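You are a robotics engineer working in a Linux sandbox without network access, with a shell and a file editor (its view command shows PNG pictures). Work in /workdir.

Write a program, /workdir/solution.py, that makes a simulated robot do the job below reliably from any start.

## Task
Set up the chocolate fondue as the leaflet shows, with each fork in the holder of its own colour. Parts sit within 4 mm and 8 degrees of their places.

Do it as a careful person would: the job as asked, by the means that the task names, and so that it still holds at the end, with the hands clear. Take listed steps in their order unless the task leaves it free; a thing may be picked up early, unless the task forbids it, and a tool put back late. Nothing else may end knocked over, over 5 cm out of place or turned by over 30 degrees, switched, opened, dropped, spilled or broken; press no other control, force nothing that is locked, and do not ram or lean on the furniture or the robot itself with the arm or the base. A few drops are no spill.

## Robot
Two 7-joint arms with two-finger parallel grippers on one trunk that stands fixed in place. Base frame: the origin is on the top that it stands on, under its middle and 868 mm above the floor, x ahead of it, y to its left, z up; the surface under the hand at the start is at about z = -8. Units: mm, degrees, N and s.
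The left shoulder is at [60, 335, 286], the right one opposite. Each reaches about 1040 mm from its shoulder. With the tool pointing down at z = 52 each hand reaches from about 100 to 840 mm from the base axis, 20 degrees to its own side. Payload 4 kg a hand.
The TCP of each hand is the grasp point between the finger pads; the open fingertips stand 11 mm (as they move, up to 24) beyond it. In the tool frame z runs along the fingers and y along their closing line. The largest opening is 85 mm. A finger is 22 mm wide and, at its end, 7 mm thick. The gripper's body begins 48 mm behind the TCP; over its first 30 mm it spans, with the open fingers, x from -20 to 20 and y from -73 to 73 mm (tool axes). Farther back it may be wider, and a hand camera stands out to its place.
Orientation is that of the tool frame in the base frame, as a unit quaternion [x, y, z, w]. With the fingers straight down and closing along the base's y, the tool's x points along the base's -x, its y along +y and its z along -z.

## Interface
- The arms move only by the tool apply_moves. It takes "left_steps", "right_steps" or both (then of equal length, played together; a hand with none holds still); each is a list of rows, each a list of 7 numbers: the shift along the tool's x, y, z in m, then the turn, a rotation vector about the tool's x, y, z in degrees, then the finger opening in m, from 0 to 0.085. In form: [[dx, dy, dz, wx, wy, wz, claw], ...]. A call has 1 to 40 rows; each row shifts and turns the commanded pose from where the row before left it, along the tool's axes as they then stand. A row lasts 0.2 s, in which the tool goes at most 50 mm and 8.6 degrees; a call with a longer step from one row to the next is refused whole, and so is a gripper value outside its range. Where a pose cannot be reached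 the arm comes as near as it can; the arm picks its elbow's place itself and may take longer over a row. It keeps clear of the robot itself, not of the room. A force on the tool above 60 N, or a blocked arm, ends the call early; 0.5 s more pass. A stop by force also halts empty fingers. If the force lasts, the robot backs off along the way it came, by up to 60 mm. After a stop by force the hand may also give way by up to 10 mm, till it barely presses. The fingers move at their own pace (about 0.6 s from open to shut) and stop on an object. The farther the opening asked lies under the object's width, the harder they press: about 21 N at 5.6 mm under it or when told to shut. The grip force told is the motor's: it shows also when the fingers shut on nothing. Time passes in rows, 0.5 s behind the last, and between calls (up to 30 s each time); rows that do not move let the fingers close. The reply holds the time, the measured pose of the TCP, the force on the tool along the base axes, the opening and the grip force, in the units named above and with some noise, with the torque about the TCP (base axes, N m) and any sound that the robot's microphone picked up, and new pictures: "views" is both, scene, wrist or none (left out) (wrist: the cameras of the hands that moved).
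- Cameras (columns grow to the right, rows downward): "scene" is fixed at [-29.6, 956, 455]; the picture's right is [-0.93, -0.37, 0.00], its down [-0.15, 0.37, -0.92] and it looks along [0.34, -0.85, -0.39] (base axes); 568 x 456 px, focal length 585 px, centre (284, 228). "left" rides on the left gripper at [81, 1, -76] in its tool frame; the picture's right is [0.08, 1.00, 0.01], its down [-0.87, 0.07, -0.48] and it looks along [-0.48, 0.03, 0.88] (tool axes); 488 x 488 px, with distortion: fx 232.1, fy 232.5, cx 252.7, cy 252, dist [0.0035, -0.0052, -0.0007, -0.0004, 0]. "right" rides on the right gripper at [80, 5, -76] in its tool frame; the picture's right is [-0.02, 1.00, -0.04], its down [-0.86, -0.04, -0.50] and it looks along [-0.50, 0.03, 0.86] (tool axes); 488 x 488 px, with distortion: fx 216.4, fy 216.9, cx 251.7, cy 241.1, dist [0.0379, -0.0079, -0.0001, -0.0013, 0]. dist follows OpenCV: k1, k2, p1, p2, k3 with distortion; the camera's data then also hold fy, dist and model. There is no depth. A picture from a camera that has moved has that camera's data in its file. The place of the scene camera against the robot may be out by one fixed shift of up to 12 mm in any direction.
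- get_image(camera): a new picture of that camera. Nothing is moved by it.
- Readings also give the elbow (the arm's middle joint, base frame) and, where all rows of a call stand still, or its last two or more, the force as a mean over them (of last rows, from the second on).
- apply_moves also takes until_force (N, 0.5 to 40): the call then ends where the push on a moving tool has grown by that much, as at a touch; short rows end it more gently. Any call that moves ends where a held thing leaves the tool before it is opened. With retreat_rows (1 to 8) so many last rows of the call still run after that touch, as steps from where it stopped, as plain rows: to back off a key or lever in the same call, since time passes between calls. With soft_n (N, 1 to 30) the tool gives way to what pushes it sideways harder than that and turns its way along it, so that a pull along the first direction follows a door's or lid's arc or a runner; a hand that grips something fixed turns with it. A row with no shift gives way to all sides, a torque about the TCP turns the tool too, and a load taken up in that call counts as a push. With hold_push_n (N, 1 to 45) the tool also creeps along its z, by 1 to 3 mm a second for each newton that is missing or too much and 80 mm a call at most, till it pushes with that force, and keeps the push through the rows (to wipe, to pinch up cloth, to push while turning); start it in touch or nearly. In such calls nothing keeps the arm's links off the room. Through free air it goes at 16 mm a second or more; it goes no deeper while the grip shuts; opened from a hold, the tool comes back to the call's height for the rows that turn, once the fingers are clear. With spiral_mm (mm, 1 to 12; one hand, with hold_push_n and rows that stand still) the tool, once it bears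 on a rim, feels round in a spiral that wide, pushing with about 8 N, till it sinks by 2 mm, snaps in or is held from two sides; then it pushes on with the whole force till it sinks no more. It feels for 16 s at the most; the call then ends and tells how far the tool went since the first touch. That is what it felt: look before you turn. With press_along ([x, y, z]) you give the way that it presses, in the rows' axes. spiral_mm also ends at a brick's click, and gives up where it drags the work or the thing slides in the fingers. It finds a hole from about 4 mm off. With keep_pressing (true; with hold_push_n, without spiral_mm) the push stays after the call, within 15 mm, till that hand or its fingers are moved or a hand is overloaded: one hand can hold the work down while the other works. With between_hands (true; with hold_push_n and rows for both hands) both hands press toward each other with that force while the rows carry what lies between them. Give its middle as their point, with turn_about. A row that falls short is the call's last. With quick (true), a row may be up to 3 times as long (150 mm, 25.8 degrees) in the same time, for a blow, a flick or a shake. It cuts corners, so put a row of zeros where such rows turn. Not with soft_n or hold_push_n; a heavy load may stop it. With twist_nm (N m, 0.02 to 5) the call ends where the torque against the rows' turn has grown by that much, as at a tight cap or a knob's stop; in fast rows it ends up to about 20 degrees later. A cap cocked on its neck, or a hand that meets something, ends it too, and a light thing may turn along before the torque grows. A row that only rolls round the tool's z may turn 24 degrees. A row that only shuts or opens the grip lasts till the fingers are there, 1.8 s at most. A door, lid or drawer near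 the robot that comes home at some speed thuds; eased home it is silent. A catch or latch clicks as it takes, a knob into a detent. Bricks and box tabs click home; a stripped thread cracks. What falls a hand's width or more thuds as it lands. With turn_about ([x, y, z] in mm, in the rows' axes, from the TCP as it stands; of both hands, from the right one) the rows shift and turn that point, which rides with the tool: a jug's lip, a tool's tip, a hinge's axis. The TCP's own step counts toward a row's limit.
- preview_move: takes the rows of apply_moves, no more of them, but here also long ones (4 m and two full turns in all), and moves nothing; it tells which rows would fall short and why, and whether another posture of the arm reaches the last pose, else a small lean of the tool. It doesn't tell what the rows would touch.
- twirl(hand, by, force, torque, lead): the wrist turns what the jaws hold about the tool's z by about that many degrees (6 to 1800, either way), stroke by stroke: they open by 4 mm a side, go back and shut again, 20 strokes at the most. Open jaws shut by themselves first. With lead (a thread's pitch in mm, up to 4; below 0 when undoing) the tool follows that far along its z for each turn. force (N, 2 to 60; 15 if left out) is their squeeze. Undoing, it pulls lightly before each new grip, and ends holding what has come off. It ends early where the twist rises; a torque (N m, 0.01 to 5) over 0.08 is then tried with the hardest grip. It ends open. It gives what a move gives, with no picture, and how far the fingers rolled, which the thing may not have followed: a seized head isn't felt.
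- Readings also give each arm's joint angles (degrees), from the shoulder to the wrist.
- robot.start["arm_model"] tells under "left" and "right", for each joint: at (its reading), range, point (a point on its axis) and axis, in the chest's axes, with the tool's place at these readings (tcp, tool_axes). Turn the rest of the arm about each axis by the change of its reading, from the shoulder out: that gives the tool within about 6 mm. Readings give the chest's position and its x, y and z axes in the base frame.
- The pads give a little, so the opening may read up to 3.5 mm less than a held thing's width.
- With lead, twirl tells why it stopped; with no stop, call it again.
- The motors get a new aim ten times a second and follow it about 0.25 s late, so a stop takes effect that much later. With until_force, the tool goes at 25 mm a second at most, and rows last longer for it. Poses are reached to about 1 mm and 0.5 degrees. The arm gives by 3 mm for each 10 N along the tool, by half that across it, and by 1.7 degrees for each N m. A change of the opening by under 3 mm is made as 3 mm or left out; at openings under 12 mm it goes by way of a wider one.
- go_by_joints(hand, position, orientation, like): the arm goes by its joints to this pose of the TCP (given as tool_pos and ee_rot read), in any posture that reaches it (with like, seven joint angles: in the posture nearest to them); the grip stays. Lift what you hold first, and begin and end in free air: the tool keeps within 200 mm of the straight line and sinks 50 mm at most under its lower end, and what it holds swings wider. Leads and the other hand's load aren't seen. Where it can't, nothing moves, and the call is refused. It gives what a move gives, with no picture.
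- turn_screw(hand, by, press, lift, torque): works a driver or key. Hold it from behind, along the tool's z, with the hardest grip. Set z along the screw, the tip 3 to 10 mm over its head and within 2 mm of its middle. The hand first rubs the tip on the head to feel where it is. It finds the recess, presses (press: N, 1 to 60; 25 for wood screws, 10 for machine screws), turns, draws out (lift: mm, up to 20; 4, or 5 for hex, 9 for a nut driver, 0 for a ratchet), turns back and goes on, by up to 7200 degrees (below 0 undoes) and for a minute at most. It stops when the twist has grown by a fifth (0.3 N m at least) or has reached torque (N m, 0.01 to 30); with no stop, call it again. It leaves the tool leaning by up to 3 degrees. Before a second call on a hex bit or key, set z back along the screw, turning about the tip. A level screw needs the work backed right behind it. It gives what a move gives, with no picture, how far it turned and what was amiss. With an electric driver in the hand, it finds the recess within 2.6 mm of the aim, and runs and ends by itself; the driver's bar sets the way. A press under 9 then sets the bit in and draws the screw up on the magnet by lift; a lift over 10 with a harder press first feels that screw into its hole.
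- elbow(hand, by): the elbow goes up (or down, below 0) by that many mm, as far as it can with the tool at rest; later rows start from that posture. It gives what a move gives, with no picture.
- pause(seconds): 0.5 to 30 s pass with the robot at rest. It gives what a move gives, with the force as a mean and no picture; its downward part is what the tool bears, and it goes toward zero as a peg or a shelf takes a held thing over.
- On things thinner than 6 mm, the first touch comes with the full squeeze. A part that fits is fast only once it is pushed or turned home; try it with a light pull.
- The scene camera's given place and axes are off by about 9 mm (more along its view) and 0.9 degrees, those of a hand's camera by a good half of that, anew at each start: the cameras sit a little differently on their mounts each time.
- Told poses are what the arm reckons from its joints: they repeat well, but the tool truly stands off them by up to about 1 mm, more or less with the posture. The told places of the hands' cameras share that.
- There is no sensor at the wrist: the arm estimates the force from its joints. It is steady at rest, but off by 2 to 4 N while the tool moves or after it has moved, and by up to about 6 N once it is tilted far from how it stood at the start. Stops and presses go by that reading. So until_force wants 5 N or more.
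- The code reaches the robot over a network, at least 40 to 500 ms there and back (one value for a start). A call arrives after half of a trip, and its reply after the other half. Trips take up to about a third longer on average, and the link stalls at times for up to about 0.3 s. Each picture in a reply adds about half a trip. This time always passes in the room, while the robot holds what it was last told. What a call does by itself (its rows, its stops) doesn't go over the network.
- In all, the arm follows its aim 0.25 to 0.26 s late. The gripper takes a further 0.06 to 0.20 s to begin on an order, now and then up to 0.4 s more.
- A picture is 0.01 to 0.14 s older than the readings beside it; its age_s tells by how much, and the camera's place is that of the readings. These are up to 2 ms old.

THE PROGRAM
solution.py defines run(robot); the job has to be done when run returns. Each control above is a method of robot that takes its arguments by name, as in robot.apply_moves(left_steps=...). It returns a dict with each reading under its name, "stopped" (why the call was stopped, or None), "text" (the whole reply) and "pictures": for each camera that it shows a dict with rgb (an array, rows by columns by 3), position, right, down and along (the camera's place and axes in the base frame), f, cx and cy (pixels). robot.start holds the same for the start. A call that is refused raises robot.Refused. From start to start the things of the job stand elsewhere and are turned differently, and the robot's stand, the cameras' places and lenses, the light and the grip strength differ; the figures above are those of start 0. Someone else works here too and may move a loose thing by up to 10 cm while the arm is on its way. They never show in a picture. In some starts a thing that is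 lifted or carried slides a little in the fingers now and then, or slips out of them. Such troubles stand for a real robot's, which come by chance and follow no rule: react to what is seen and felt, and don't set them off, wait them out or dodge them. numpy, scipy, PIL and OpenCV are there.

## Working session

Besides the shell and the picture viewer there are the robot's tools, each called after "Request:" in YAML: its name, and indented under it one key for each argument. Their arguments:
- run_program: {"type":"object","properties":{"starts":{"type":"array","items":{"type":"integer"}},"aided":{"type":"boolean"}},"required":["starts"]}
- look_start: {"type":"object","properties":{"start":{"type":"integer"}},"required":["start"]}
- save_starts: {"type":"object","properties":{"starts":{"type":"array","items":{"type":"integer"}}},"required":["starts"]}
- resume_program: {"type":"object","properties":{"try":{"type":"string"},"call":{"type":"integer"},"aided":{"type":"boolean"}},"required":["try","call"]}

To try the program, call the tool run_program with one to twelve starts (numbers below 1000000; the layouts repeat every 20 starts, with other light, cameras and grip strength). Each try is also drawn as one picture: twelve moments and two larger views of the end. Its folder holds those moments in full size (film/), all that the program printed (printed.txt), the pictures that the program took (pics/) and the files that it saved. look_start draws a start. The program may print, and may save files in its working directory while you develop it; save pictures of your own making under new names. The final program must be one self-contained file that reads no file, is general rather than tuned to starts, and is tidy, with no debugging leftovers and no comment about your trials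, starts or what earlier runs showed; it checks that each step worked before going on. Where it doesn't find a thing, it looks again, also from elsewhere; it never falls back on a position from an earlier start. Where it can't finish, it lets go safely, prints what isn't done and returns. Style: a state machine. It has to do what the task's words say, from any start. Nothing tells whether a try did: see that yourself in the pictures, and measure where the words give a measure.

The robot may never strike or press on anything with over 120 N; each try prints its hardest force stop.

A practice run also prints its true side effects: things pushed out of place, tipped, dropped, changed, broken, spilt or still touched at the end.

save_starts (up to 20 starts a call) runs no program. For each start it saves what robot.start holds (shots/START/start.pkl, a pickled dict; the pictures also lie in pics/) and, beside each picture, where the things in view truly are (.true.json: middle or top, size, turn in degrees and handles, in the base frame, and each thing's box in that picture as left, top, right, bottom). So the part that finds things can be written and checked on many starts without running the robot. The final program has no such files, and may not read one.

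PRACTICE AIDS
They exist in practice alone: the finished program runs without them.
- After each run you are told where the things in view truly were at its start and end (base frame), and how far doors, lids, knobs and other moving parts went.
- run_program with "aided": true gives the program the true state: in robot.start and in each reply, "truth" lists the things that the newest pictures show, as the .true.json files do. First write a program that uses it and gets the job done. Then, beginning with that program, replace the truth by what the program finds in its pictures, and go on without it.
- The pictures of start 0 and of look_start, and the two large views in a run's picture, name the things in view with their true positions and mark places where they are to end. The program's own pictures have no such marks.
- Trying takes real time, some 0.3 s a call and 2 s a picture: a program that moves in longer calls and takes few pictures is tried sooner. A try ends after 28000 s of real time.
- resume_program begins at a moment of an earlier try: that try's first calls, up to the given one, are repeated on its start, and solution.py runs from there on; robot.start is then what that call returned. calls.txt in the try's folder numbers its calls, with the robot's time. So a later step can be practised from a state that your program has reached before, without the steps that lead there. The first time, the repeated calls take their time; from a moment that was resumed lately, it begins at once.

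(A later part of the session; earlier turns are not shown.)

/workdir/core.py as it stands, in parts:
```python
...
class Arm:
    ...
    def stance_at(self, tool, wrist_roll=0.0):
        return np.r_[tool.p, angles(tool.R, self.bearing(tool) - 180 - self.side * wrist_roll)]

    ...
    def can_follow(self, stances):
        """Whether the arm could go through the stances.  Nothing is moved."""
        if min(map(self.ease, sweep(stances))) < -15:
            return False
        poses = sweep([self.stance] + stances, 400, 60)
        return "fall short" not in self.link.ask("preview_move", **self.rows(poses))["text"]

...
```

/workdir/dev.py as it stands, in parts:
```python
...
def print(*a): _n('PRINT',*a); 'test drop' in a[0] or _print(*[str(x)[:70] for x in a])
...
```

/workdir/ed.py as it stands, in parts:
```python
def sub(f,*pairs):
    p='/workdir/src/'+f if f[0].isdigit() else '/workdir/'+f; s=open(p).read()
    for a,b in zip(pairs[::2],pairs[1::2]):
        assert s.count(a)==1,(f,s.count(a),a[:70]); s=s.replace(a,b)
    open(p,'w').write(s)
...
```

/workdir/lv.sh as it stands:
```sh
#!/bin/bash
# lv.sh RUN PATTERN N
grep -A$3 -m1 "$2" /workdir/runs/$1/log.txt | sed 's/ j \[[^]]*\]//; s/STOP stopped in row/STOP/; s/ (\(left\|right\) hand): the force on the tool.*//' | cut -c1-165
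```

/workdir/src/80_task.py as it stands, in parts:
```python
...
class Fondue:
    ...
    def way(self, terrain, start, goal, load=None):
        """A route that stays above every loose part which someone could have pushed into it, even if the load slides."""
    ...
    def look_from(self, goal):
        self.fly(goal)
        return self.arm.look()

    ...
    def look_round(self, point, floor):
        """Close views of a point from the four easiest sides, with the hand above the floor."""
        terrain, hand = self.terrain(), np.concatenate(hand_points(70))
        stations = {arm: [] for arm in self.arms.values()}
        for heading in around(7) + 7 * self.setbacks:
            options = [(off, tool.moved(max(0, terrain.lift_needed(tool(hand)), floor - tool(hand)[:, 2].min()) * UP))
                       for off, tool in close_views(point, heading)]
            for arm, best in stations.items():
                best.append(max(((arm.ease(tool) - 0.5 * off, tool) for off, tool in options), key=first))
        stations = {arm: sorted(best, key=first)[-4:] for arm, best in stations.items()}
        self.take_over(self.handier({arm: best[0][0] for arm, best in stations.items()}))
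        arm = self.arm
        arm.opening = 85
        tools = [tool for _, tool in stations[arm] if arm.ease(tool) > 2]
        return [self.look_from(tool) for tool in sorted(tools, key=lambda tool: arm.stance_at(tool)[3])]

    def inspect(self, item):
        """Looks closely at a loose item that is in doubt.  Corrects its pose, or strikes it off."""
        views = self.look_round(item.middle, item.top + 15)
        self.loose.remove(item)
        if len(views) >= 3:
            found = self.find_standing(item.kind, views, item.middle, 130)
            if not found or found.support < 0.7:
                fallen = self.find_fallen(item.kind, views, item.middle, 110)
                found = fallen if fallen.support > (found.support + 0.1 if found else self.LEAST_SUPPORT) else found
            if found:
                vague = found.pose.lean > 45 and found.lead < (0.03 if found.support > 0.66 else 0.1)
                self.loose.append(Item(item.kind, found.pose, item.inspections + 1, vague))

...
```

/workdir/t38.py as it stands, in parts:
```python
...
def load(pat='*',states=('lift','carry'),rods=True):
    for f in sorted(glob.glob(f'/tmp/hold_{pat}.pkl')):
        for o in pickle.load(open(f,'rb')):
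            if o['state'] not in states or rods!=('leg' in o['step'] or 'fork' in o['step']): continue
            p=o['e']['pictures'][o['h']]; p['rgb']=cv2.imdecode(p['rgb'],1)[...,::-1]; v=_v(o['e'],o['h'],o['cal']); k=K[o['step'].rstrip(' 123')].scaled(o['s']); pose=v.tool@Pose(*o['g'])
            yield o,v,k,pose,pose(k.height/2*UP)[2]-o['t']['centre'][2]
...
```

```bash
cd /workdir && python3 - <<'E'
from ed import *
sub('80_task.py','''        return [self.look_from(tool) for tool in sorted(tools, key=lambda tool: arm.stance_at(tool)[3])]
''','''        return [self.look_from(tool) for tool in sorted(tools, key=lambda tool: arm.stance_at(tool)[3])
                if arm.can_follow(self.way(terrain, arm.stance, arm.stance_at(tool)))]
''',
'''                found = fallen if fallen.support > (found.support + 0.1 if found else self.LEAST_SUPPORT) else found
''','''                least = self.LEAST_SUPPORT + (0 if item.kind.slender else 0.1)
                found = fallen if fallen.support > (found.support + 0.1 if found else least) else found
''')
E
./build.sh dev.py
du -sh runs; df -h . | tail -1
```

```text
9.6G	runs
/dev/vda        252G   12G   70G  15% /
```

Request:
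run_program:
  starts: [121,122,123,124,125,126,127,128,129,130,131,132]
  aided: true

```text
start 121: the program ran to its end; ended at 1145 s after 504 calls; force stops 0; side effects: none; picture: runs/026_start121/film.png
truly, at the start (base frame, mm): burner cup middle [207.0, 242.0, 15.0], turned 83.0 degrees; fuel paste tub middle [203.0, 497.0, 13.0], turned 36.0 degrees; flame ring middle [191.0, 373.0, 11.0], turned 109.0 degrees; iron leg middle [261.0, 229.0, 51.0], turned -85.0 degrees; iron leg middle [314.0, 234.0, 51.0], turned -143.0 degrees; iron leg middle [366.0, 220.0, 51.0], turned -175.0 degrees; pot ring middle [312.0, 370.0, 18.0], turned 128.0 degrees; chocolate pot middle [345.0, -201.0, 35.0], turned -21.0 degrees; green dipping fork middle [237.0, -138.0, 77.0], turned -85.0 degrees; red dipping fork middle [242.0, -196.0, 77.0], turned 99.0 degrees; blue dipping fork middle [248.0, -254.0, 77.0], turned -85.0 degrees; yellow dipping fork middle [253.0, -312.0, 77.0], turned -85.0 degrees; citrus press lever middle [595.0, 642.0, 317.0], turned to -0.0 degrees (shut 0.0, open 65.0); nutcracker lever middle [612.0, 393.0, 195.0], turned to -0.0 degrees (shut 0.0, open 62.0); citrus press middle [556.0, 639.0, 86.0], turned -85.0 degrees; leaflet middle [569.0, 93.0, 123.0], turned -83.0 degrees
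truly, at the end (base frame, mm): burner cup middle [272.0, 60.0, 32.0], turned 103.0 degrees; fuel paste tub middle [272.0, 60.0, 40.0], turned 60.0 degrees; flame ring middle [272.0, 61.0, 54.0], turned 95.0 degrees; iron leg middle [238.0, 109.0, 68.0], turned -65.0 degrees; iron leg middle [333.0, 66.0, 68.0], turned -138.0 degrees; iron leg middle [247.0, 5.0, 68.0], turned 56.0 degrees; pot ring middle [280.0, 62.0, 109.0], turned -85.0 degrees; chocolate pot middle [275.0, 33.0, 131.0], turned -85.0 degrees; green dipping fork middle [243.0, -48.0, 95.0], turned 115.0 degrees; red dipping fork middle [303.0, 169.0, 95.0], turned -120.0 degrees; yellow dipping fork middle [221.0, 162.0, 95.0], turned 140.0 degrees; juice glass middle [185.0, 665.0, 31.0], turned 95.0 degrees; raclette pan middle [181.0, 866.0, 1.0], turned 5.0 degrees; raclette pan middle [83.0, 857.0, 1.0], turned 5.0 degrees
truly, parts that move: citrus press lever turns from 0 (shut) to 65 (open) degrees: -0 at the start, -0 to -0 on the way, -0 at the end; nutcracker lever turns from 0 (shut) to 62 (open) degrees: -0 at the start, -0 to -0 on the way, -0 at the end; linen drawer slides from 0 (shut) to 361 (open) mm: 0 at the start, 0 to 0 on the way, 0 at the end; fondue fork drawer slides from 0 (shut) to 361 (open) mm: 0 at the start, 0 to 0 on the way, 0 at the end; nut mill crank turns from 0 (shut) to 360 (open) degrees: 0 at the start, 0 to 0 on the way, 0 at the end; oat flaker crank turns from 0 (shut) to 360 (open) degrees: 0 at the start, 0 to 0 on the way, 0 at the end
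The fondue is set up.

start 122: the program ran to its end; ended at 1173 s after 461 calls; force stops 0; side effects: none; picture: runs/026_start122/film.png
truly, at the start (base frame, mm): burner cup middle [217.0, 314.0, 15.0], turned -118.0 degrees; fuel paste tub middle [254.0, 547.0, 19.0], turned 75.0 degrees; flame ring middle [225.0, 437.0, 12.0], turned -139.0 degrees; iron leg middle [268.0, 307.0, 51.0], turned 104.0 degrees; iron leg middle [339.0, 324.0, 51.0], turned -35.0 degrees; iron leg middle [375.0, 297.0, 51.0], turned 120.0 degrees; pot ring middle [347.0, 422.0, 18.0], turned -86.0 degrees; chocolate pot middle [397.0, -228.0, 36.0], turned 64.0 degrees; green dipping fork middle [256.0, -76.0, 78.0], turned -86.0 degrees; red dipping fork middle [260.0, -135.0, 78.0], turned -86.0 degrees; blue dipping fork middle [264.0, -193.0, 78.0], turned -86.0 degrees; yellow dipping fork middle [269.0, -252.0, 78.0], turned -86.0 degrees; nutcracker lever middle [649.0, 450.0, 216.0], turned to -0.0 degrees (shut 0.0, open 62.0); leaflet middle [579.0, 85.0, 123.0], turned -88.0 degrees; granite base middle [296.0, 124.0, 31.0], turned -86.0 degrees; citrus press lever middle [631.0, 699.0, 315.0], turned to -0.0 degrees (shut 0.0, open 65.0)
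truly, at the end (base frame, mm): iron leg middle [356.0, 128.0, 69.0], turned -76.0 degrees; pot ring middle [292.0, 116.0, 110.0], turned 154.0 degrees; chocolate pot middle [297.0, 98.0, 133.0], turned -87.0 degrees; green dipping fork middle [265.0, 8.0, 96.0], turned -53.0 degrees; red dipping fork middle [326.0, 233.0, 96.0], turned -110.0 degrees; blue dipping fork middle [340.0, 15.0, 96.0], turned -173.0 degrees; yellow dipping fork middle [250.0, 233.0, 96.0], turned 94.0 degrees; juice glass middle [222.0, 730.0, 31.0], turned 94.0 degrees; juice glass middle [229.0, 630.0, 31.0], turned 94.0 degrees; orange half middle [332.0, 806.0, 21.0], turned 94.0 degrees; raclette pan middle [124.0, 925.0, 1.0], turned 4.0 degrees; orange half middle [337.0, 727.0, 21.0], turned 94.0 degrees
truly, parts that move: nutcracker lever turns from 0 (shut) to 62 (open) degrees: -0 at the start, -0 to -0 on the way, -0 at the end; citrus press lever turns from 0 (shut) to 65 (open) degrees: -0 at the start, -0 to -0 on the way, -0 at the end; nut mill crank turns from 0 (shut) to 360 (open) degrees: 0 at the start, 0 to 0 on the way, 0 at the end; oat flaker crank turns from 0 (shut) to 360 (open) degrees: 0 at the start, 0 to 0 on the way, 0 at the end
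The fondue is set up.

start 123: the program ran to its end; ended at 973 s after 381 calls; force stops 0; side effects: none; picture: runs/026_start123/film.png
truly, at the start (base frame, mm): burner cup middle [209.0, 231.0, 17.0], turned -128.0 degrees; fuel paste tub middle [234.0, 310.0, 20.0], turned 6.0 degrees; flame ring middle [174.0, 390.0, 13.0], turned 96.0 degrees; iron leg middle [291.0, 194.0, 52.0], turned 72.0 degrees; iron leg middle [316.0, 217.0, 52.0], turned 25.0 degrees; iron leg middle [375.0, 201.0, 52.0], turned -176.0 degrees; pot ring middle [345.0, 306.0, 19.0], turned -97.0 degrees; chocolate pot middle [332.0, -297.0, 36.0], turned -121.0 degrees; green dipping fork middle [227.0, -159.0, 78.0], turned -88.0 degrees; red dipping fork middle [229.0, -216.0, 78.0], turned -88.0 degrees; blue dipping fork middle [232.0, -273.0, 78.0], turned -88.0 degrees; yellow dipping fork middle [234.0, -329.0, 78.0], turned -88.0 degrees; citrus press lever middle [631.0, 595.0, 338.0], turned to -0.0 degrees (shut 0.0, open 65.0); nutcracker lever middle [632.0, 345.0, 207.0], turned to -0.0 degrees (shut 0.0, open 62.0); leaflet middle [580.0, -3.0, 126.0], turned -83.0 degrees; granite base middle [272.0, 31.0, 32.0], turned -88.0 degrees
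truly, at the end (base frame, mm): burner cup middle [273.0, 32.0, 34.0], turned -112.0 degrees; flame ring middle [272.0, 32.0, 55.0], turned -88.0 degrees; iron leg middle [241.0, 81.0, 69.0], turned 74.0 degrees; iron leg middle [331.0, 33.0, 69.0], turned -18.0 degrees; iron leg middle [245.0, -20.0, 69.0], turned -68.0 degrees; pot ring middle [267.0, 39.0, 108.0], turned 32.0 degrees; chocolate pot middle [272.0, 6.0, 131.0], turned -88.0 degrees; green dipping fork middle [238.0, -73.0, 95.0], turned -53.0 degrees; red dipping fork middle [304.0, 141.0, 95.0], turned -161.0 degrees; blue dipping fork middle [314.0, -70.0, 95.0], turned -159.0 degrees; yellow dipping fork middle [233.0, 133.0, 95.0], turned 80.0 degrees; juice glass middle [218.0, 640.0, 36.0], turned 92.0 degrees; raclette pan middle [225.0, 841.0, 4.0], turned 2.0 degrees; orange half middle [331.0, 713.0, 24.0], turned 92.0 degrees
truly, parts that move: citrus press lever turns from 0 (shut) to 65 (open) degrees: -0 at the start, -0 to -0 on the way, -0 at the end; nutcracker lever turns from 0 (shut) to 62 (open) degrees: -0 at the start, -0 to -0 on the way, -0 at the end; nut mill crank turns from 0 (shut) to 360 (open) degrees: 0 at the start, 0 to 0 on the way, 0 at the end; oat flaker crank turns from 0 (shut) to 360 (open) degrees: 0 at the start, 0 to 0 on the way, 0 at the end
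The fondue is set up.

start 124: the program ran to its end; ended at 942 s after 412 calls; force stops 0; side effects: none; picture: runs/026_start124/film.png
truly, at the start (base frame, mm): burner cup middle [198.0, 294.0, 15.0], turned -102.0 degrees; fuel paste tub middle [231.0, 194.0, 19.0], turned 67.0 degrees; flame ring middle [287.0, 350.0, 12.0], turned -168.0 degrees; iron leg middle [305.0, 116.0, 52.0], turned 5.0 degrees; iron leg middle [340.0, 152.0, 52.0], turned -21.0 degrees; iron leg middle [420.0, 116.0, 52.0], turned 158.0 degrees; pot ring middle [342.0, 238.0, 18.0], turned 151.0 degrees; chocolate pot middle [447.0, -394.0, 36.0], turned 111.0 degrees; green dipping fork middle [259.0, -255.0, 79.0], turned -85.0 degrees; red dipping fork middle [264.0, -314.0, 79.0], turned -85.0 degrees; blue dipping fork middle [268.0, -373.0, 79.0], turned -85.0 degrees; yellow dipping fork middle [273.0, -433.0, 79.0], turned -85.0 degrees; nutcracker lever middle [639.0, 276.0, 185.0], turned to -0.0 degrees (shut 0.0, open 62.0); citrus press lever middle [631.0, 526.0, 330.0], turned to -0.0 degrees (shut 0.0, open 65.0); nutcracker middle [610.0, 274.0, 25.0], turned -85.0 degrees; citrus press middle [591.0, 523.0, 90.0], turned -85.0 degrees
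truly, at the end (base frame, mm): burner cup middle [296.0, -52.0, 33.0], turned -38.0 degrees; fuel paste tub middle [297.0, -52.0, 41.0], turned 12.0 degrees; flame ring middle [296.0, -52.0, 56.0], turned 50.0 degrees; iron leg middle [262.0, -1.0, 70.0], turned 9.0 degrees; iron leg middle [271.0, -107.0, 70.0], turned -6.0 degrees; iron leg middle [359.0, -47.0, 70.0], turned -18.0 degrees; pot ring middle [307.0, -52.0, 112.0], turned -85.0 degrees; chocolate pot middle [298.0, -81.0, 135.0], turned -87.0 degrees; green dipping fork middle [266.0, -169.0, 97.0], turned 54.0 degrees; red dipping fork middle [326.0, 65.0, 97.0], turned -38.0 degrees; blue dipping fork middle [344.0, -163.0, 97.0], turned -96.0 degrees; yellow dipping fork middle [250.0, 58.0, 97.0], turned 98.0 degrees; raclette pan middle [216.0, 755.0, 1.0], turned 5.0 degrees
truly, parts that move: nutcracker lever turns from 0 (shut) to 62 (open) degrees: -0 at the start, -0 to -0 on the way, -0 at the end; citrus press lever turns from 0 (shut) to 65 (open) degrees: -0 at the start, -0 to -0 on the way, -0 at the end; nut mill crank turns from 0 (shut) to 360 (open) degrees: 0 at the start, 0 to 0 on the way, 0 at the end; oat flaker crank turns from 0 (shut) to 360 (open) degrees: 0 at the start, 0 to 0 on the way, 0 at the end
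The fondue is set up.

start 125: the program ran to its end; ended at 1031 s after 449 calls; force stops 0; side effects: none; picture: runs/026_start125/film.png
truly, at the start (base frame, mm): burner cup middle [251.0, 148.0, 14.0], turned 70.0 degrees; fuel paste tub middle [318.0, 362.0, 18.0], turned 116.0 degrees; flame ring middle [247.0, 299.0, 11.0], turned 31.0 degrees; iron leg middle [321.0, 154.0, 49.0], turned -142.0 degrees; iron leg middle [369.0, 132.0, 49.0], turned 76.0 degrees; iron leg middle [394.0, 118.0, 49.0], turned 79.0 degrees; pot ring middle [394.0, 247.0, 17.0], turned -96.0 degrees; chocolate pot middle [302.0, -430.0, 34.0], turned -47.0 degrees; green dipping fork middle [226.0, -208.0, 75.0], turned -96.0 degrees; red dipping fork middle [220.0, -264.0, 75.0], turned -96.0 degrees; blue dipping fork middle [215.0, -320.0, 75.0], turned -96.0 degrees; yellow dipping fork middle [209.0, -377.0, 75.0], turned -96.0 degrees; leaflet middle [600.0, -60.0, 123.0], turned -108.0 degrees; nutcracker lever middle [693.0, 235.0, 192.0], turned to -0.0 degrees (shut 0.0, open 62.0); granite base middle [296.0, -26.0, 29.0], turned -96.0 degrees; fondue board middle [315.0, -28.0, 15.0], turned -96.0 degrees
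truly, at the end (base frame, mm): burner cup middle [297.0, -26.0, 31.0], turned 50.0 degrees; flame ring middle [297.0, -26.0, 52.0], turned -52.0 degrees; iron leg middle [262.0, -74.0, 66.0], turned -73.0 degrees; iron leg middle [354.0, -32.0, 66.0], turned -95.0 degrees; iron leg middle [273.0, 27.0, 66.0], turned -2.0 degrees; pot ring middle [292.0, -19.0, 105.0], turned 24.0 degrees; chocolate pot middle [295.0, -51.0, 128.0], turned -97.0 degrees; green dipping fork middle [249.0, -124.0, 92.0], turned 59.0 degrees; red dipping fork middle [347.0, 74.0, 92.0], turned -128.0 degrees; blue dipping fork middle [324.0, -131.0, 92.0], turned -160.0 degrees; yellow dipping fork middle [267.0, 81.0, 92.0], turned 107.0 degrees
truly, parts that move: nutcracker lever turns from 0 (shut) to 62 (open) degrees: -0 at the start, -0 to -0 on the way, -0 at the end; citrus press lever turns from 0 (shut) to 65 (open) degrees: -0 at the start, -0 to -0 on the way, -0 at the end; oat flaker crank turns from 0 (shut) to 360 (open) degrees: 0 at the start, 0 to 0 on the way, 0 at the end
The yellow fork may have moved.
The fondue is set up.

start 126: the program ran to its end; ended at 949 s after 406 calls; force stops 0; side effects: none; picture: runs/026_start126/film.png
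truly, at the start (base frame, mm): burner cup middle [223.0, 223.0, 20.0], turned 101.0 degrees; fuel paste tub middle [280.0, 261.0, 24.0], turned -137.0 degrees; flame ring middle [359.0, 398.0, 17.0], turned -161.0 degrees; iron leg middle [319.0, 164.0, 55.0], turned -111.0 degrees; iron leg middle [357.0, 191.0, 55.0], turned -91.0 degrees; iron leg middle [391.0, 174.0, 55.0], turned -130.0 degrees; pot ring middle [379.0, 286.0, 23.0], turned -95.0 degrees; chocolate pot middle [319.0, -399.0, 40.0], turned -37.0 degrees; green dipping fork middle [216.0, -174.0, 81.0], turned -95.0 degrees; red dipping fork middle [211.0, -230.0, 81.0], turned -95.0 degrees; blue dipping fork middle [206.0, -287.0, 81.0], turned -95.0 degrees; leaflet middle [564.0, -47.0, 129.0], turned -94.0 degrees; granite base middle [284.0, 10.0, 35.0], turned -95.0 degrees; fondue board middle [303.0, 8.0, 21.0], turned -95.0 degrees; citrus press lever middle [706.0, 525.0, 322.0], turned to -0.0 degrees (shut 0.0, open 65.0); nutcracker lever middle [682.0, 276.0, 216.0], turned to -0.0 degrees (shut 0.0, open 62.0)
truly, at the end (base frame, mm): burner cup middle [284.0, 10.0, 37.0], turned 21.0 degrees; flame ring middle [284.0, 10.0, 58.0], turned 88.0 degrees; iron leg middle [259.0, 63.0, 72.0], turned -101.0 degrees; iron leg middle [342.0, 5.0, 72.0], turned -140.0 degrees; iron leg middle [250.0, -38.0, 72.0], turned -135.0 degrees; pot ring middle [292.0, 9.0, 111.0], turned -95.0 degrees; chocolate pot middle [281.0, -14.0, 134.0], turned -96.0 degrees; green dipping fork middle [236.0, -89.0, 98.0], turned -95.0 degrees; red dipping fork middle [334.0, 113.0, 98.0], turned -155.0 degrees; blue dipping fork middle [310.0, -101.0, 98.0], turned -174.0 degrees; yellow dipping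 fork middle [253.0, 120.0, 98.0], turned -70.0 degrees; oat flaker crank middle [653.0, -514.0, 93.0], turned to 0.0 degrees (shut 0.0, open 360.0)
truly, parts that move: citrus press lever turns from 0 (shut) to 65 (open) degrees: -0 at the start, -0 to -0 on the way, -0 at the end; nutcracker lever turns from 0 (shut) to 62 (open) degrees: -0 at the start, -0 to -0 on the way, -0 at the end; oat flaker crank turns from 0 (shut) to 360 (open) degrees: 0 at the start, 0 to 0 on the way, 0 at the end
The fuel tub may have moved.
The fondue is set up.

start 127: the program ran to its end; ended at 1147 s after 480 calls; force stops 0; side effects: none; picture: runs/026_start127/film.png
truly, at the start (base frame, mm): burner cup middle [237.0, 287.0, 18.0], turned 79.0 degrees; fuel paste tub middle [235.0, 357.0, 22.0], turned -71.0 degrees; flame ring middle [232.0, 463.0, 14.0], turned -88.0 degrees; iron leg middle [304.0, 262.0, 53.0], turned 15.0 degrees; iron leg middle [332.0, 257.0, 53.0], turned -1.0 degrees; iron leg middle [423.0, 238.0, 53.0], turned 8.0 degrees; pot ring middle [372.0, 383.0, 21.0], turned -90.0 degrees; chocolate pot middle [377.0, -202.0, 38.0], turned 106.0 degrees; green dipping fork middle [243.0, -100.0, 80.0], turned 48.0 degrees; red dipping fork middle [244.0, -158.0, 80.0], turned -90.0 degrees; blue dipping fork middle [243.0, -217.0, 80.0], turned -90.0 degrees; yellow dipping fork middle [243.0, -275.0, 80.0], turned -90.0 degrees; nutcracker lever middle [676.0, 390.0, 220.0], turned to -0.0 degrees (shut 0.0, open 62.0); orange half middle [386.0, 608.0, 25.0], turned 90.0 degrees; citrus press lever middle [680.0, 640.0, 328.0], turned to -0.0 degrees (shut 0.0, open 65.0); juice glass middle [251.0, 592.0, 39.0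], turned 116.0 degrees
truly, at the end (base frame, mm): burner cup middle [298.0, 94.0, 35.0], turned 76.0 degrees; fuel paste tub middle [298.0, 93.0, 43.0], turned -71.0 degrees; flame ring middle [299.0, 93.0, 57.0], turned 180.0 degrees; iron leg middle [359.0, 93.0, 71.0], turned 0.0 degrees; iron leg middle [268.0, 145.0, 71.0], turned 14.0 degrees; iron leg middle [268.0, 41.0, 71.0], turned -143.0 degrees; pot ring middle [294.0, 101.0, 112.0], turned 29.0 degrees; chocolate pot middle [298.0, 67.0, 134.0], turned -90.0 degrees; green dipping fork middle [259.0, -12.0, 98.0], turned -116.0 degrees; red dipping fork middle [341.0, 199.0, 98.0], turned 28.0 degrees; blue dipping fork middle [338.0, -12.0, 98.0], turned 151.0 degrees; yellow dipping fork middle [263.0, 204.0, 98.0], turned 123.0 degrees; juice glass middle [272.0, 703.0, 39.0], turned 90.0 degrees
truly, parts that move: nutcracker lever turns from 0 (shut) to 62 (open) degrees: -0 at the start, -0 to -0 on the way, -0 at the end; citrus press lever turns from 0 (shut) to 65 (open) degrees: -0 at the start, -0 to -0 on the way, -0 at the end; oat flaker crank turns from 0 (shut) to 360 (open) degrees: 0 at the start, 0 to 0 on the way, 0 at the end
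The fondue is set up.

start 128: the program ran to its end; ended at 1085 s after 450 calls; force stops 0; side effects: none; picture: runs/026_start128/film.png
truly, at the start (base frame, mm): burner cup middle [210.0, 111.0, 15.0], turned -80.0 degrees; fuel paste tub middle [180.0, 204.0, 19.0], turned -81.0 degrees; flame ring middle [167.0, 341.0, 12.0], turned -156.0 degrees; iron leg middle [297.0, 102.0, 50.0], turned -163.0 degrees; iron leg middle [331.0, 139.0, 50.0], turned 98.0 degrees; iron leg middle [397.0, 103.0, 50.0], turned 55.0 degrees; pot ring middle [331.0, 235.0, 18.0], turned -83.0 degrees; chocolate pot middle [385.0, -274.0, 35.0], turned 128.0 degrees; green dipping fork middle [267.0, -248.0, 76.0], turned -83.0 degrees; red dipping fork middle [273.0, -304.0, 76.0], turned -83.0 degrees; blue dipping fork middle [280.0, -361.0, 76.0], turned -83.0 degrees; yellow dipping fork middle [287.0, -417.0, 76.0], turned -83.0 degrees; leaflet middle [587.0, -99.0, 124.0], turned -90.0 degrees; nutcracker lever middle [631.0, 288.0, 217.0], turned to -0.0 degrees (shut 0.0, open 62.0); granite base middle [295.0, -55.0, 30.0], turned -83.0 degrees; fondue board middle [314.0, -52.0, 16.0], turned -83.0 degrees
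truly, at the end (base frame, mm): burner cup middle [295.0, -54.0, 32.0], turned -162.0 degrees; fuel paste tub middle [296.0, -54.0, 39.0], turned -164.0 degrees; flame ring middle [296.0, -54.0, 53.0], turned -128.0 degrees; iron leg middle [260.0, -7.0, 67.0], turned -141.0 degrees; iron leg middle [353.0, -47.0, 67.0], turned 46.0 degrees; iron leg middle [272.0, -108.0, 67.0], turned -90.0 degrees; pot ring middle [292.0, -62.0, 106.0], turned 157.0 degrees; chocolate pot middle [299.0, -80.0, 129.0], turned -83.0 degrees; green dipping fork middle [271.0, -167.0, 93.0], turned 45.0 degrees; red dipping fork middle [322.0, 53.0, 93.0], turned -41.0 degrees; blue dipping fork middle [346.0, -152.0, 93.0], turned -109.0 degrees; yellow dipping fork middle [243.0, 44.0, 93.0], turned 120.0 degrees
truly, parts that move: nutcracker lever turns from 0 (shut) to 62 (open) degrees: -0 at the start, -0 to -0 on the way, -0 at the end; oat flaker crank turns from 0 (shut) to 360 (open) degrees: 0 at the start, 0 to 0 on the way, 0 at the end
The yellow fork may have moved.
The yellow fork may have moved.
The fondue is set up.

start 129: the program ran to its end; ended at 954 s after 414 calls; force stops 0; side effects: none; picture: runs/026_start129/film.png
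truly, at the start (base frame, mm): burner cup middle [201.0, 194.0, 20.0], turned 137.0 degrees; fuel paste tub middle [243.0, 285.0, 24.0], turned 147.0 degrees; flame ring middle [216.0, 353.0, 17.0], turned 30.0 degrees; iron leg middle [287.0, 168.0, 57.0], turned 98.0 degrees; iron leg middle [344.0, 153.0, 57.0], turned -171.0 degrees; iron leg middle [377.0, 171.0, 57.0], turned 173.0 degrees; pot ring middle [346.0, 279.0, 23.0], turned -84.0 degrees; chocolate pot middle [428.0, -395.0, 41.0], turned 113.0 degrees; green dipping fork middle [271.0, -218.0, 85.0], turned 120.0 degrees; red dipping fork middle [272.0, -291.0, 85.0], turned -84.0 degrees; blue dipping fork middle [278.0, -351.0, 85.0], turned -84.0 degrees; yellow dipping fork middle [284.0, -411.0, 85.0], turned -84.0 degrees; nutcracker lever middle [641.0, 308.0, 201.0], turned to -0.0 degrees (shut 0.0, open 62.0); citrus press lever middle [624.0, 557.0, 326.0], turned to -0.0 degrees (shut 0.0, open 65.0); orange half middle [336.0, 495.0, 26.0], turned 96.0 degrees; granite base middle [302.0, -27.0, 36.0], turned -84.0 degrees
truly, at the end (base frame, mm): burner cup middle [302.0, -28.0, 38.0], turned 53.0 degrees; fuel paste tub middle [302.0, -27.0, 46.0], turned 168.0 degrees; flame ring middle [301.0, -27.0, 61.0], turned 51.0 degrees; iron leg middle [276.0, -84.0, 75.0], turned 44.0 degrees; iron leg middle [363.0, -21.0, 75.0], turned 135.0 degrees; iron leg middle [266.0, 23.0, 75.0], turned 179.0 degrees; pot ring middle [311.0, -26.0, 117.0], turned -84.0 degrees; chocolate pot middle [306.0, -52.0, 141.0], turned -82.0 degrees; green dipping fork middle [272.0, -139.0, 103.0], turned -129.0 degrees; red dipping fork middle [328.0, 87.0, 103.0], turned -32.0 degrees; blue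 dipping fork middle [353.0, -132.0, 103.0], turned -49.0 degrees; yellow dipping fork middle [249.0, 78.0, 103.0], turned 120.0 degrees; raclette pan middle [207.0, 779.0, 6.0], turned 6.0 degrees; raclette pan middle [304.0, 788.0, 6.0], turned 6.0 degrees
truly, parts that move: nutcracker lever turns from 0 (shut) to 62 (open) degrees: -0 at the start, -0 to -0 on the way, -0 at the end; citrus press lever turns from 0 (shut) to 65 (open) degrees: -0 at the start, -0 to -0 on the way, -0 at the end; nut mill crank turns from 0 (shut) to 360 (open) degrees: 0 at the start, 0 to 0 on the way, 0 at the end; oat flaker crank turns from 0 (shut) to 360 (open) degrees: 0 at the start, 0 to 0 on the way, 0 at the end
The fondue is set up.

start 130: the program ran to its end; ended at 1302 s after 558 calls; force stops 0; side effects: none; picture: runs/026_start130/film.png
truly, at the start (base frame, mm): burner cup middle [246.0, 383.0, 20.0], turned 88.0 degrees; fuel paste tub middle [216.0, 232.0, 24.0], turned 128.0 degrees; flame ring middle [197.0, 164.0, 16.0], turned 12.0 degrees; iron leg middle [258.0, 162.0, 56.0], turned 83.0 degrees; iron leg middle [292.0, 135.0, 56.0], turned -123.0 degrees; iron leg middle [377.0, 129.0, 56.0], turned -52.0 degrees; pot ring middle [313.0, 274.0, 23.0], turned -85.0 degrees; chocolate pot middle [344.0, -383.0, 40.0], turned -134.0 degrees; green dipping fork middle [230.0, -229.0, 83.0], turned -85.0 degrees; red dipping fork middle [235.0, -288.0, 83.0], turned -85.0 degrees; blue dipping fork middle [240.0, -347.0, 83.0], turned -85.0 degrees; yellow dipping fork middle [246.0, -406.0, 83.0], turned -85.0 degrees; citrus press lever middle [596.0, 554.0, 340.0], turned to -0.0 degrees (shut 0.0, open 65.0); nutcracker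 lever middle [612.0, 305.0, 217.0], turned to -0.0 degrees (shut 0.0, open 62.0); citrus press middle [555.0, 551.0, 96.0], turned -85.0 degrees; leaflet middle [544.0, -70.0, 128.0], turned -87.0 degrees
truly, at the end (base frame, mm): burner cup middle [267.0, -28.0, 37.0], turned 169.0 degrees; iron leg middle [231.0, 23.0, 74.0], turned -102.0 degrees; iron leg middle [240.0, -83.0, 74.0], turned -137.0 degrees; pot ring middle [261.0, -20.0, 115.0], turned 35.0 degrees; chocolate pot middle [268.0, -53.0, 138.0], turned -85.0 degrees; green dipping fork middle [238.0, -144.0, 101.0], turned 68.0 degrees; red dipping fork middle [298.0, 85.0, 101.0], turned -57.0 degrees; blue dipping fork middle [315.0, -137.0, 101.0], turned -94.0 degrees; yellow dipping fork middle [214.0, 78.0, 101.0], turned -84.0 degrees; raclette pan middle [177.0, 779.0, 6.0], turned 5.0 degrees; raclette pan middle [80.0, 771.0, 6.0], turned 5.0 degrees
truly, parts that move: citrus press lever turns from 0 (shut) to 65 (open) degrees: -0 at the start, -0 to -0 on the way, -0 at the end; nutcracker lever turns from 0 (shut) to 62 (open) degrees: -0 at the start, -0 to -0 on the way, -0 at the end; oat flaker crank turns from 0 (shut) to 360 (open) degrees: 0 at the start, 0 to 0 on the way, 0 at the end
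The yellow fork may have moved.
The yellow fork may have moved.
The fondue is set up.

start 131: the program ran to its end; ended at 1079 s after 409 calls; force stops 0; side effects: none; picture: runs/026_start131/film.png
truly, at the start (base frame, mm): burner cup middle [401.0, 331.0, 19.0], turned 30.0 degrees; fuel paste tub middle [267.0, 398.0, 18.0], turned 66.0 degrees; flame ring middle [292.0, 303.0, 16.0], turned 154.0 degrees; iron leg middle [325.0, 150.0, 54.0], turned 106.0 degrees; iron leg middle [375.0, 143.0, 54.0], turned 123.0 degrees; iron leg middle [436.0, 101.0, 54.0], turned -124.0 degrees; pot ring middle [395.0, 239.0, 22.0], turned -96.0 degrees; chocolate pot middle [319.0, -403.0, 39.0], turned -126.0 degrees; green dipping fork middle [225.0, -212.0, 79.0], turned -96.0 degrees; red dipping fork middle [219.0, -268.0, 79.0], turned -96.0 degrees; blue dipping fork middle [213.0, -323.0, 79.0], turned -96.0 degrees; yellow dipping fork middle [207.0, -379.0, 79.0], turned -96.0 degrees; nutcracker lever middle [694.0, 227.0, 197.0], turned to -0.0 degrees (shut 0.0, open 62.0); citrus press lever middle [728.0, 475.0, 326.0], turned to -0.0 degrees (shut 0.0, open 65.0); granite base middle [296.0, -32.0, 34.0], turned -96.0 degrees; leaflet middle [555.0, -149.0, 128.0], turned -96.0 degrees
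truly, at the end (base frame, mm): burner cup middle [296.0, -32.0, 36.0], turned 84.0 degrees; flame ring middle [297.0, -31.0, 57.0], turned 39.0 degrees; iron leg middle [273.0, 22.0, 70.0], turned 130.0 degrees; iron leg middle [354.0, -37.0, 70.0], turned 102.0 degrees; iron leg middle [262.0, -78.0, 70.0], turned 141.0 degrees; pot ring middle [291.0, -38.0, 110.0], turned 144.0 degrees; chocolate pot middle [294.0, -56.0, 132.0], turned -96.0 degrees; green dipping fork middle [248.0, -128.0, 96.0], turned 63.0 degrees; red dipping fork middle [347.0, 69.0, 96.0], turned -144.0 degrees; blue dipping fork middle [323.0, -137.0, 96.0], turned -163.0 degrees; yellow dipping fork middle [267.0, 75.0, 96.0], turned 91.0 degrees; raclette pan middle [268.0, 787.0, 6.0], turned -6.0 degrees
truly, parts that move: nutcracker lever turns from 0 (shut) to 62 (open) degrees: -0 at the start, -0 to -0 on the way, -0 at the end; citrus press lever turns from 0 (shut) to 65 (open) degrees: -0 at the start, -0 to -0 on the way, -0 at the end; nut mill crank turns from 0 (shut) to 360 (open) degrees: 0 at the start, 0 to 0 on the way, 0 at the end; oat flaker crank turns from 0 (shut) to 360 (open) degrees: 0 at the start, 0 to 0 on the way, 0 at the end
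The fondue is set up.

start 132: the program ran to its end; ended at 947 s after 391 calls; force stops 0; side effects: none; picture: runs/026_start132/film.png
truly, at the start (base frame, mm): burner cup middle [229.0, 210.0, 19.0], turned 32.0 degrees; fuel paste tub middle [246.0, 276.0, 22.0], turned -179.0 degrees; flame ring middle [237.0, 348.0, 15.0], turned -150.0 degrees; iron leg middle [276.0, 176.0, 53.0], turned -31.0 degrees; iron leg middle [337.0, 208.0, 53.0], turned 108.0 degrees; iron leg middle [376.0, 187.0, 53.0], turned 148.0 degrees; pot ring middle [344.0, 313.0, 21.0], turned -43.0 degrees; chocolate pot middle [390.0, -262.0, 38.0], turned -95.0 degrees; green dipping fork middle [284.0, -168.0, 78.0], turned -83.0 degrees; red dipping fork middle [290.0, -223.0, 78.0], turned -83.0 degrees; blue dipping fork middle [297.0, -279.0, 78.0], turned -83.0 degrees; yellow dipping fork middle [303.0, -334.0, 78.0], turned -83.0 degrees; citrus press lever middle [620.0, 613.0, 325.0], turned to -0.0 degrees (shut 0.0, open 65.0); nutcracker lever middle [643.0, 364.0, 202.0], turned to -0.0 degrees (shut 0.0, open 62.0); orange half middle [334.0, 547.0, 26.0], turned 97.0 degrees; granite base middle [312.0, 22.0, 33.0], turned -83.0 degrees
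truly, at the end (base frame, mm): burner cup middle [313.0, 23.0, 35.0], turned -7.0 degrees; fuel paste tub middle [313.0, 22.0, 43.0], turned 96.0 degrees; flame ring middle [313.0, 22.0, 56.0], turned -140.0 degrees; iron leg middle [290.0, -31.0, 70.0], turned -23.0 degrees; iron leg middle [370.0, 29.0, 70.0], turned 130.0 degrees; iron leg middle [278.0, 68.0, 70.0], turned 170.0 degrees; pot ring middle [308.0, 29.0, 108.0], turned 37.0 degrees; chocolate pot middle [315.0, -3.0, 130.0], turned -84.0 degrees; green dipping fork middle [287.0, -82.0, 95.0], turned 119.0 degrees; red dipping fork middle [338.0, 126.0, 95.0], turned -121.0 degrees; blue dipping fork middle [362.0, -74.0, 95.0], turned -62.0 degrees; yellow dipping fork middle [265.0, 123.0, 95.0], turned -77.0 degrees; raclette pan middle [102.0, 814.0, 6.0], turned 7.0 degrees; juice glass middle [209.0, 624.0, 36.0], turned 97.0 degrees; orange half middle [315.0, 707.0, 26.0], turned 97.0 degrees; raclette pan middle [296.0, 837.0, 6.0], turned 7.0 degrees
truly, parts that move: citrus press lever turns from 0 (shut) to 65 (open) degrees: -0 at the start, -0 to -0 on the way, -0 at the end; nutcracker lever turns from 0 (shut) to 62 (open) degrees: -0 at the start, -0 to -0 on the way, -0 at the end; oat flaker crank turns from 0 (shut) to 360 (open) degrees: 0 at the start, 0 to 0 on the way, 0 at the end
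The fondue is set up.
```

```bash
cd /workdir; python3 rep.py 026; cat rep.py | head -40; grep -B4 -A14 -m1 "may have moved" runs/026_start130/log.txt | grep -v "^  #" | cut -c1-160;  grep -B2 "may have moved" runs/026_start12[58]/log.txt | grep confirm | cut -c1-160
```

```text
026_start121 forks 3.5/3 3.8/3 3.8/3 3.1/3 | 
026_start122 forks 3.3/3 3.5/3 3.6/2 2.8/2 | 
026_start123 forks 3.3/2 3.1/2 3.1/2 3.6/3 | 
026_start124 forks 4.0/2 2.5/2 3.4/2 3.5/2 | slide leg 1/lift#141 [ 1  0 14] tilt0
026_start125 forks 2.9/3 3.6/2 4.3/4 2.4/2 | slide yellow fork/lift#322 [-7  1  3] tilt4
026_start126 forks 3.3/3 3.3/3 3.5/2 2.8/2 | 
026_start127 forks 4.2/3 2.8/3 3.7/3 3.5/2 | 
026_start128 forks 3.0/2 3.4/2 2.9/3 2.6/3 | 
026_start129 forks 2.4/3 2.8/2 2.4/2 3.1/3 | 
026_start130 forks 2.7/2 3.1/2 2.9/3 2.9/2 | 
026_start131 forks 3.1/2 3.6/3 2.7/3 3.0/2 | 
026_start132 forks 3.4/3 3.5/3 2.7/3 3.2/2 | 
"""rep.py RUN..: slides, slips, final offsets"""
from off import *
import sys,glob
NM=lambda st:{'burner cup':'cup','fuel tub':'fuel','pot':'chocolate pot'}.get(st,st.replace('fork','dip').rstrip(' 123'))
for d in sorted(sum((glob.glob(f'runs/{a}*') for a in sys.argv[1:]),[])):
    D=pickle.load(open(d+'/log.pkl','rb')); p,R,s=D['bases']['left']; b=Pose(p,R); ref=None; o=[]; last={}; lastc=None
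    for step,state,h,e in D['log']:
        tool=Pose(np.array(e[h+'_tool_pos']),Rotation.from_quat(e[h+'_ee_rot']).as_matrix())
        if e['stopped'] and 'left the tool' in e['stopped']: o.append(f"SLIP {step}/{state}#{e['n']} z{tool.p[2]:.0f}"); ref=None
        if not e['pictures']: continue
        for t in e.get('truth') or []: last[t['name']]=t
        T=[t for t in e.get('truth') or [] if step and NM(step) in t['name'] and 'centre' in t]
        if not T: continue
        t=min(T,key=lambda t:norm(tool.p-t['centre'])); c=tool.inverse()(t['centre'])
        if state=='grasp': ref=c
        elif state in('lift','carry','seat') and ref is not None and norm(c-ref)>2.5: o.append(f"slide {step}/{state}#{e['n']} {(c-ref).round().astype(int)} tilt{t['tilt']}"); ref=c
    f=[]
    for c in COLOURS:
        t=last.get(c+' dipping fork')
        if t:
            l=b.inverse()(np.array(t['centre'])); f.append(f"{norm(np.abs(l[:2])-np.abs(HOLDER_SPOTS[0,:2])*s):.1f}/{t['tilt']}")
    print(d[5:],'forks',' '.join(f),'|','; '.join(o))
     TRUE yellow dipping fork [214.0, 76.0, 101.0] z [24.0, 178.0] tilt 4 yaw -83.0
   confirm yellow fork v1 sup 0.85 n 98 False
PRINT The yellow fork may have moved.
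   INSPECT yellow fork mid [213.6 75.3 101.7] lean 4
     TRUE yellow dipping fork [214.0, 76.0, 101.0] z [24.0, 178.0] tilt 4 yaw -83.0
     TRUE yellow dipping fork [214.0, 76.0, 101.0] z [24.0, 178.0] tilt 4 yaw -83.0
     TRUE yellow dipping fork [214.0, 76.0, 101.0] z [24.0, 178.0] tilt 4 yaw -83.0
runs/026_start125/log.txt-   confirm yellow fork v1 sup 0.80 n 94 False
runs/026_start128/log.txt-   confirm yellow fork v1 sup 0.91 n 96 False
runs/026_start128/log.txt-   confirm yellow fork v1 sup 0.86 n 98 False
```

```bash
cd /workdir; cat fo.py | head -30; ls exp*.py; grep -c "fork verify" runs/026*/log.txt | tr '\n' ' ' | sed 's/runs.026_start//g; s/.log.txt//g'; echo; ./lv.sh 026_start121 "red fork seat" 24
```

```text
"""fo.py RUN: measured fork offsets in verify/audit"""
from off import *
import sys,glob,re
for d in sorted(sum((glob.glob(f'runs/{a}*') for a in sys.argv[1:]),[])):
    if not os.path.exists(d+'/log.pkl'): continue
    D=pickle.load(open(d+'/log.pkl','rb')); o={c:[] for c in COLOURS}; h='r'; st=''
    for l in open(d+'/log.txt'):
        if l.startswith('=='): st=l.split()[-2]
        m=re.match(r'  #\d+ (\w) ',l)
        if m: h=m[1]
        m=re.match(r'   confirm (\w+) fork .*-> \[(.*?)\] lean (\S+) .* mid \[(.*)\]',l)
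        if m and st in('verify','audit'):
            p,R,s=D['bases']['left' if h=='l' else 'right']; b=Pose(p,R); f=lambda t:norm(np.abs(b.inverse()(np.array(t.split(),float))[:2])-np.abs(HOLDER_SPOTS[0,:2])*s)
            o[m[1]].append(f"{st[0]}{f(m[4]):.1f}")
    print(d[5:],' | '.join(c[0].upper()+' '+' '.join(v) for c,v in o.items()))
exp1.py
exp2.py
exp3.py
exp4.py
exp5.py
exp6.py
121:11 122:9 123:5 124:5 125:7 126:6 127:11 128:7 129:8 130:12 131:6 132:5 
== red fork seat t=648.5
  #290 r ap 2 until p [299.3 171.2 235.5] a [-129.8 -5.0 0.2] F [-1.7 -1.5 1.4] gap 11.6  
  #291 r ap 40 until p [299.4 170.6 155.4] a [-129.9 -4.8 0.2] F [-0.4 -0.4 2.3] gap 11.6  
  #292 r ap 17 until p [299.3 170.8 133.6] a [-129.9 -5.3 0.2] F [0.6 -0.5 4.0] gap 11.6 STOP 15
  #293 r ap 6 until p [299.3 171.1 133.6] a [-129.8 -5.3 0.2] F [0.8 -0.6 2.5] gap 11.6 STOP 4
  #294 r ap 1 p [299.3 171.1 133.6] a [-129.9 -5.3 0.2] F [0.6 -0.6 2.6] gap 11.6  PIC
     TRUE red dipping fork [301.0, 172.0, 95.0] z [19.0, 170.0] tilt 1 yaw -120.0
   hold sup 0.82 n 34  d [-0.0 -0.1 0.3] rot [0.0 -0.0 0.0] -> [300.4 172.0 18.8] lean 0.2 yaw 140.1
  part rel target [-0.2 0.0 -0.7] lean 0.2 yaw -0.1
== red fork centre t=664.0
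  #295 r ap 3 until p [302.4 168.2 134.4] a [-130.0 -5.3 -1.6] F [-1.5 -0.1 0.0] gap 11.6  
== red fork release t=665.2
  #296 r ap 2 p [303.4 168.6 134.5] a [-130.0 -5.3 -1.6] F [0.7 -0.7 -0.4] gap 24.0  
  #297 r ap 14 until p [302.9 168.5 260.3] a [-130.0 -5.3 -1.6] F [-0.6 -1.0 1.3] gap 24.0  
== red fork verify t=672.2
  #298 r ap 2 p [302.9 168.4 260.0] a [-130.0 -5.3 -1.6] F [-0.6 -0.9 1.2] gap 70.0  
  #299 r ap 1 p [302.9 168.4 260.0] a [-130.0 -5.3 -1.6] F [-0.7 -0.9 1.3] gap 70.0  PIC
     TRUE red dipping fork [303.0, 169.0, 95.0] z [19.0, 170.0] tilt 3 yaw -120.0
   base seen ('[-0.19 0.15 -0.02]', 0.02)
   confirm red fork v1 sup 0.56 n 94 d [0.6 1.3 0.1] -> [301.4 173.3 19.4] lean 2.9 yaw 140.2 mid [302.4 169.7 94.8]
== red fork choose t=674.4
  plan yellow fork right [-53 -15 -0] held [-52 -15 0] open 36 cost 11.8 place [223.5 164.8 19.3] lean 0.0 yaw -144.7
== yellow fork approach t=674.4
  #301 r ap 20 p [256.1 -313.5 199.3] a [-52.3 -15.0 -0.2] F [-0.4 0.1 0.2] gap 70.0  
  #302 r ap 1 p [256.2 -313.4 199.3] a [-52.3 -15.0 -0.2] F [-0.3 0.1 0.2] gap 70.0  PIC
```

```bash
cd /workdir && python3 fo.py 026; cat exp3.py; python3 - <<'E'
import json,glob
t=json.load(open(sorted(glob.glob('shots/0/pics/*right*.true.json')+glob.glob('shots/0/*right*.true.json'))[0]))
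t=t if isinstance(t,list) else t.get('things',t)
for x in t:
    if 'fork' in x['name'] or 'base' in x['name']: print(x)
E
```

```text
026_start121 R v2.7 a3.0 a2.9 a2.9 | G v2.8 a3.5 a3.7 v2.6 a3.4 | B v4.2 v4.3 v3.5 a3.3 a3.2 a3.2 | Y v3.4 a3.9 v3.6 v4.5 v3.4 a3.8 v3.3 a3.7
026_start122 R v2.5 a3.3 a3.1 a3.3 | G v3.3 v3.6 v2.6 a3.4 a3.3 a3.2 | B v2.9 a3.3 a3.3 a3.3 | Y v2.8 a5.9 v3.6 v3.6 a3.8 v3.2 a3.3
026_start123 R v2.7 a2.9 | G v2.2 a2.6 | B v3.6 v2.8 a2.9 | Y v3.2 a3.4
026_start124 R v3.4 a3.6 v3.0 a3.2 | G v2.9 a3.3 a3.2 | B v2.6 a3.2 a3.3 | Y v2.8 a3.0 a3.1
026_start125 R v4.5 a3.0 | G v2.9 a2.7 | B v2.7 a3.2 | Y v3.7 v3.8 v3.1 a3.2
026_start126 R v4.1 v3.4 a3.4 | G v4.0 v3.5 a3.3 | B v2.6 a3.2 | Y v2.5 a2.9
026_start127 R v3.1 a3.5 v3.5 a3.6 v3.5 a3.3 | G v3.4 a4.1 v3.4 a3.0 a2.9 | B v3.5 v3.7 v3.6 a3.5 a3.6 a3.5 | Y v2.4 a3.5 v3.2 a3.9 v2.8 a3.1
026_start128 R v3.4 a3.7 v3.8 v2.7 a3.0 | G v2.3 a3.1 a3.3 | B v3.7 v2.7 a2.9 a3.0 | Y v3.3 a3.5 a3.5
026_start129 R v3.1 a3.4 | G v3.6 v2.7 a3.1 | B v3.2 a2.7 | Y v3.9 v3.9 v4.0 v3.4 a3.4
026_start130 R v5.0 v3.5 a3.9 v2.8 a3.0 a3.0 a3.1 | G v3.4 v1.3 a3.2 a3.6 v2.6 a2.4 a2.2 | B v3.4 a3.4 a3.5 a3.6 v3.7 a3.6 | Y v4.2 v4.1 v4.7 v3.4 a3.4 a3.4 a3.5 a3.5
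026_start131 R v1.2 v3.0 a2.7 a2.6 | G v3.4 a4.0 v3.3 a3.1 | B v2.6 a2.9 a2.7 | Y v2.8 a3.1 a3.3
026_start132 R v3.2 a3.4 | G v3.6 v2.5 a3.3 | B v3.1 a2.6 | Y v2.5 a2.7
# drop every part somewhere on its way, and scan
def _carry(self):
    arm=self.arm; rng=_ST['rng']
    goal = self.plan.place.moved((self.step.entry + 25) * UP) @ self.in_hand.inverse()
    poses=sweep([arm.stance]+self.way(self.terrain(), arm.stance, arm.stance_at(goal), Item(self.step.kind, self.in_hand)))[:40]
    k=int(rng.integers(1,max(2,int(len(poses)*0.7)))); rows=arm.rows(poses[:k+4])
    for r in list(rows.values())[0][k:]: r[6]=min(arm.gap+14,85)/1000
    self.link.call('apply_moves',**rows,views='none'); _n('DROP',self.step.name,k,len(poses))
    arm.set_fingers(80); self.in_hand=None; self.step.placed=Item(self.step.kind,Pose(np.array([700.,700,-200])))
    return self.choose
def _skip(self):
    self.arm.set_fingers(max(self.arm.opening,self.arm.gap+8)); self.arm.feel_to(self.arm.tool.moved(60*UP),10); self.in_hand=None
    self.step.placed=Item(self.step.kind,Pose(np.array([700.,700,-200]))); return self.choose
def _fin(self):
    _ST['state']='search'; self.loose=[]
    for z in ('right','middle','left'):
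        _ST['step']=z; self.scan(z,0)
_ls=leaflet_steps
def leaflet_steps(b):
    s=_ls(b); return s[3:6]+s[:3]+s[6:7]+s[8:]+s[7:8]
Fondue.carry=_carry; Fondue.search=_skip; Fondue.recover=_skip; Fondue.finish=_fin
_run=run
def run(robot):
    _ST['rng']=np.random.default_rng(int(robot.start['left_tool_pos'][0]*10)); _run(robot)
{'name': 'green dipping fork', 'centre': [241.0, -126.0, 80.0], 'size': [13.0, 13.0, 153.0], 'yaw': 170.0, 'tilt': 0, 'foot_top_z': [4.0, 157.0], 'box': [-3, 19, 90, 64]}
{'name': 'red dipping fork', 'centre': [244.0, -185.0, 80.0], 'size': [13.0, 13.0, 153.0], 'yaw': -87.0, 'tilt': 0, 'foot_top_z': [4.0, 157.0], 'box': [-2, 53, 37, 67]}
{'name': 'granite base', 'centre': [283.0, 75.0, 32.0], 'size': [267.0, 168.0, 57.0], 'yaw': -87.0, 'tilt': 0, 'foot_top_z': [4.0, 61.0], 'box': [149, 7, 374, 174]}
```

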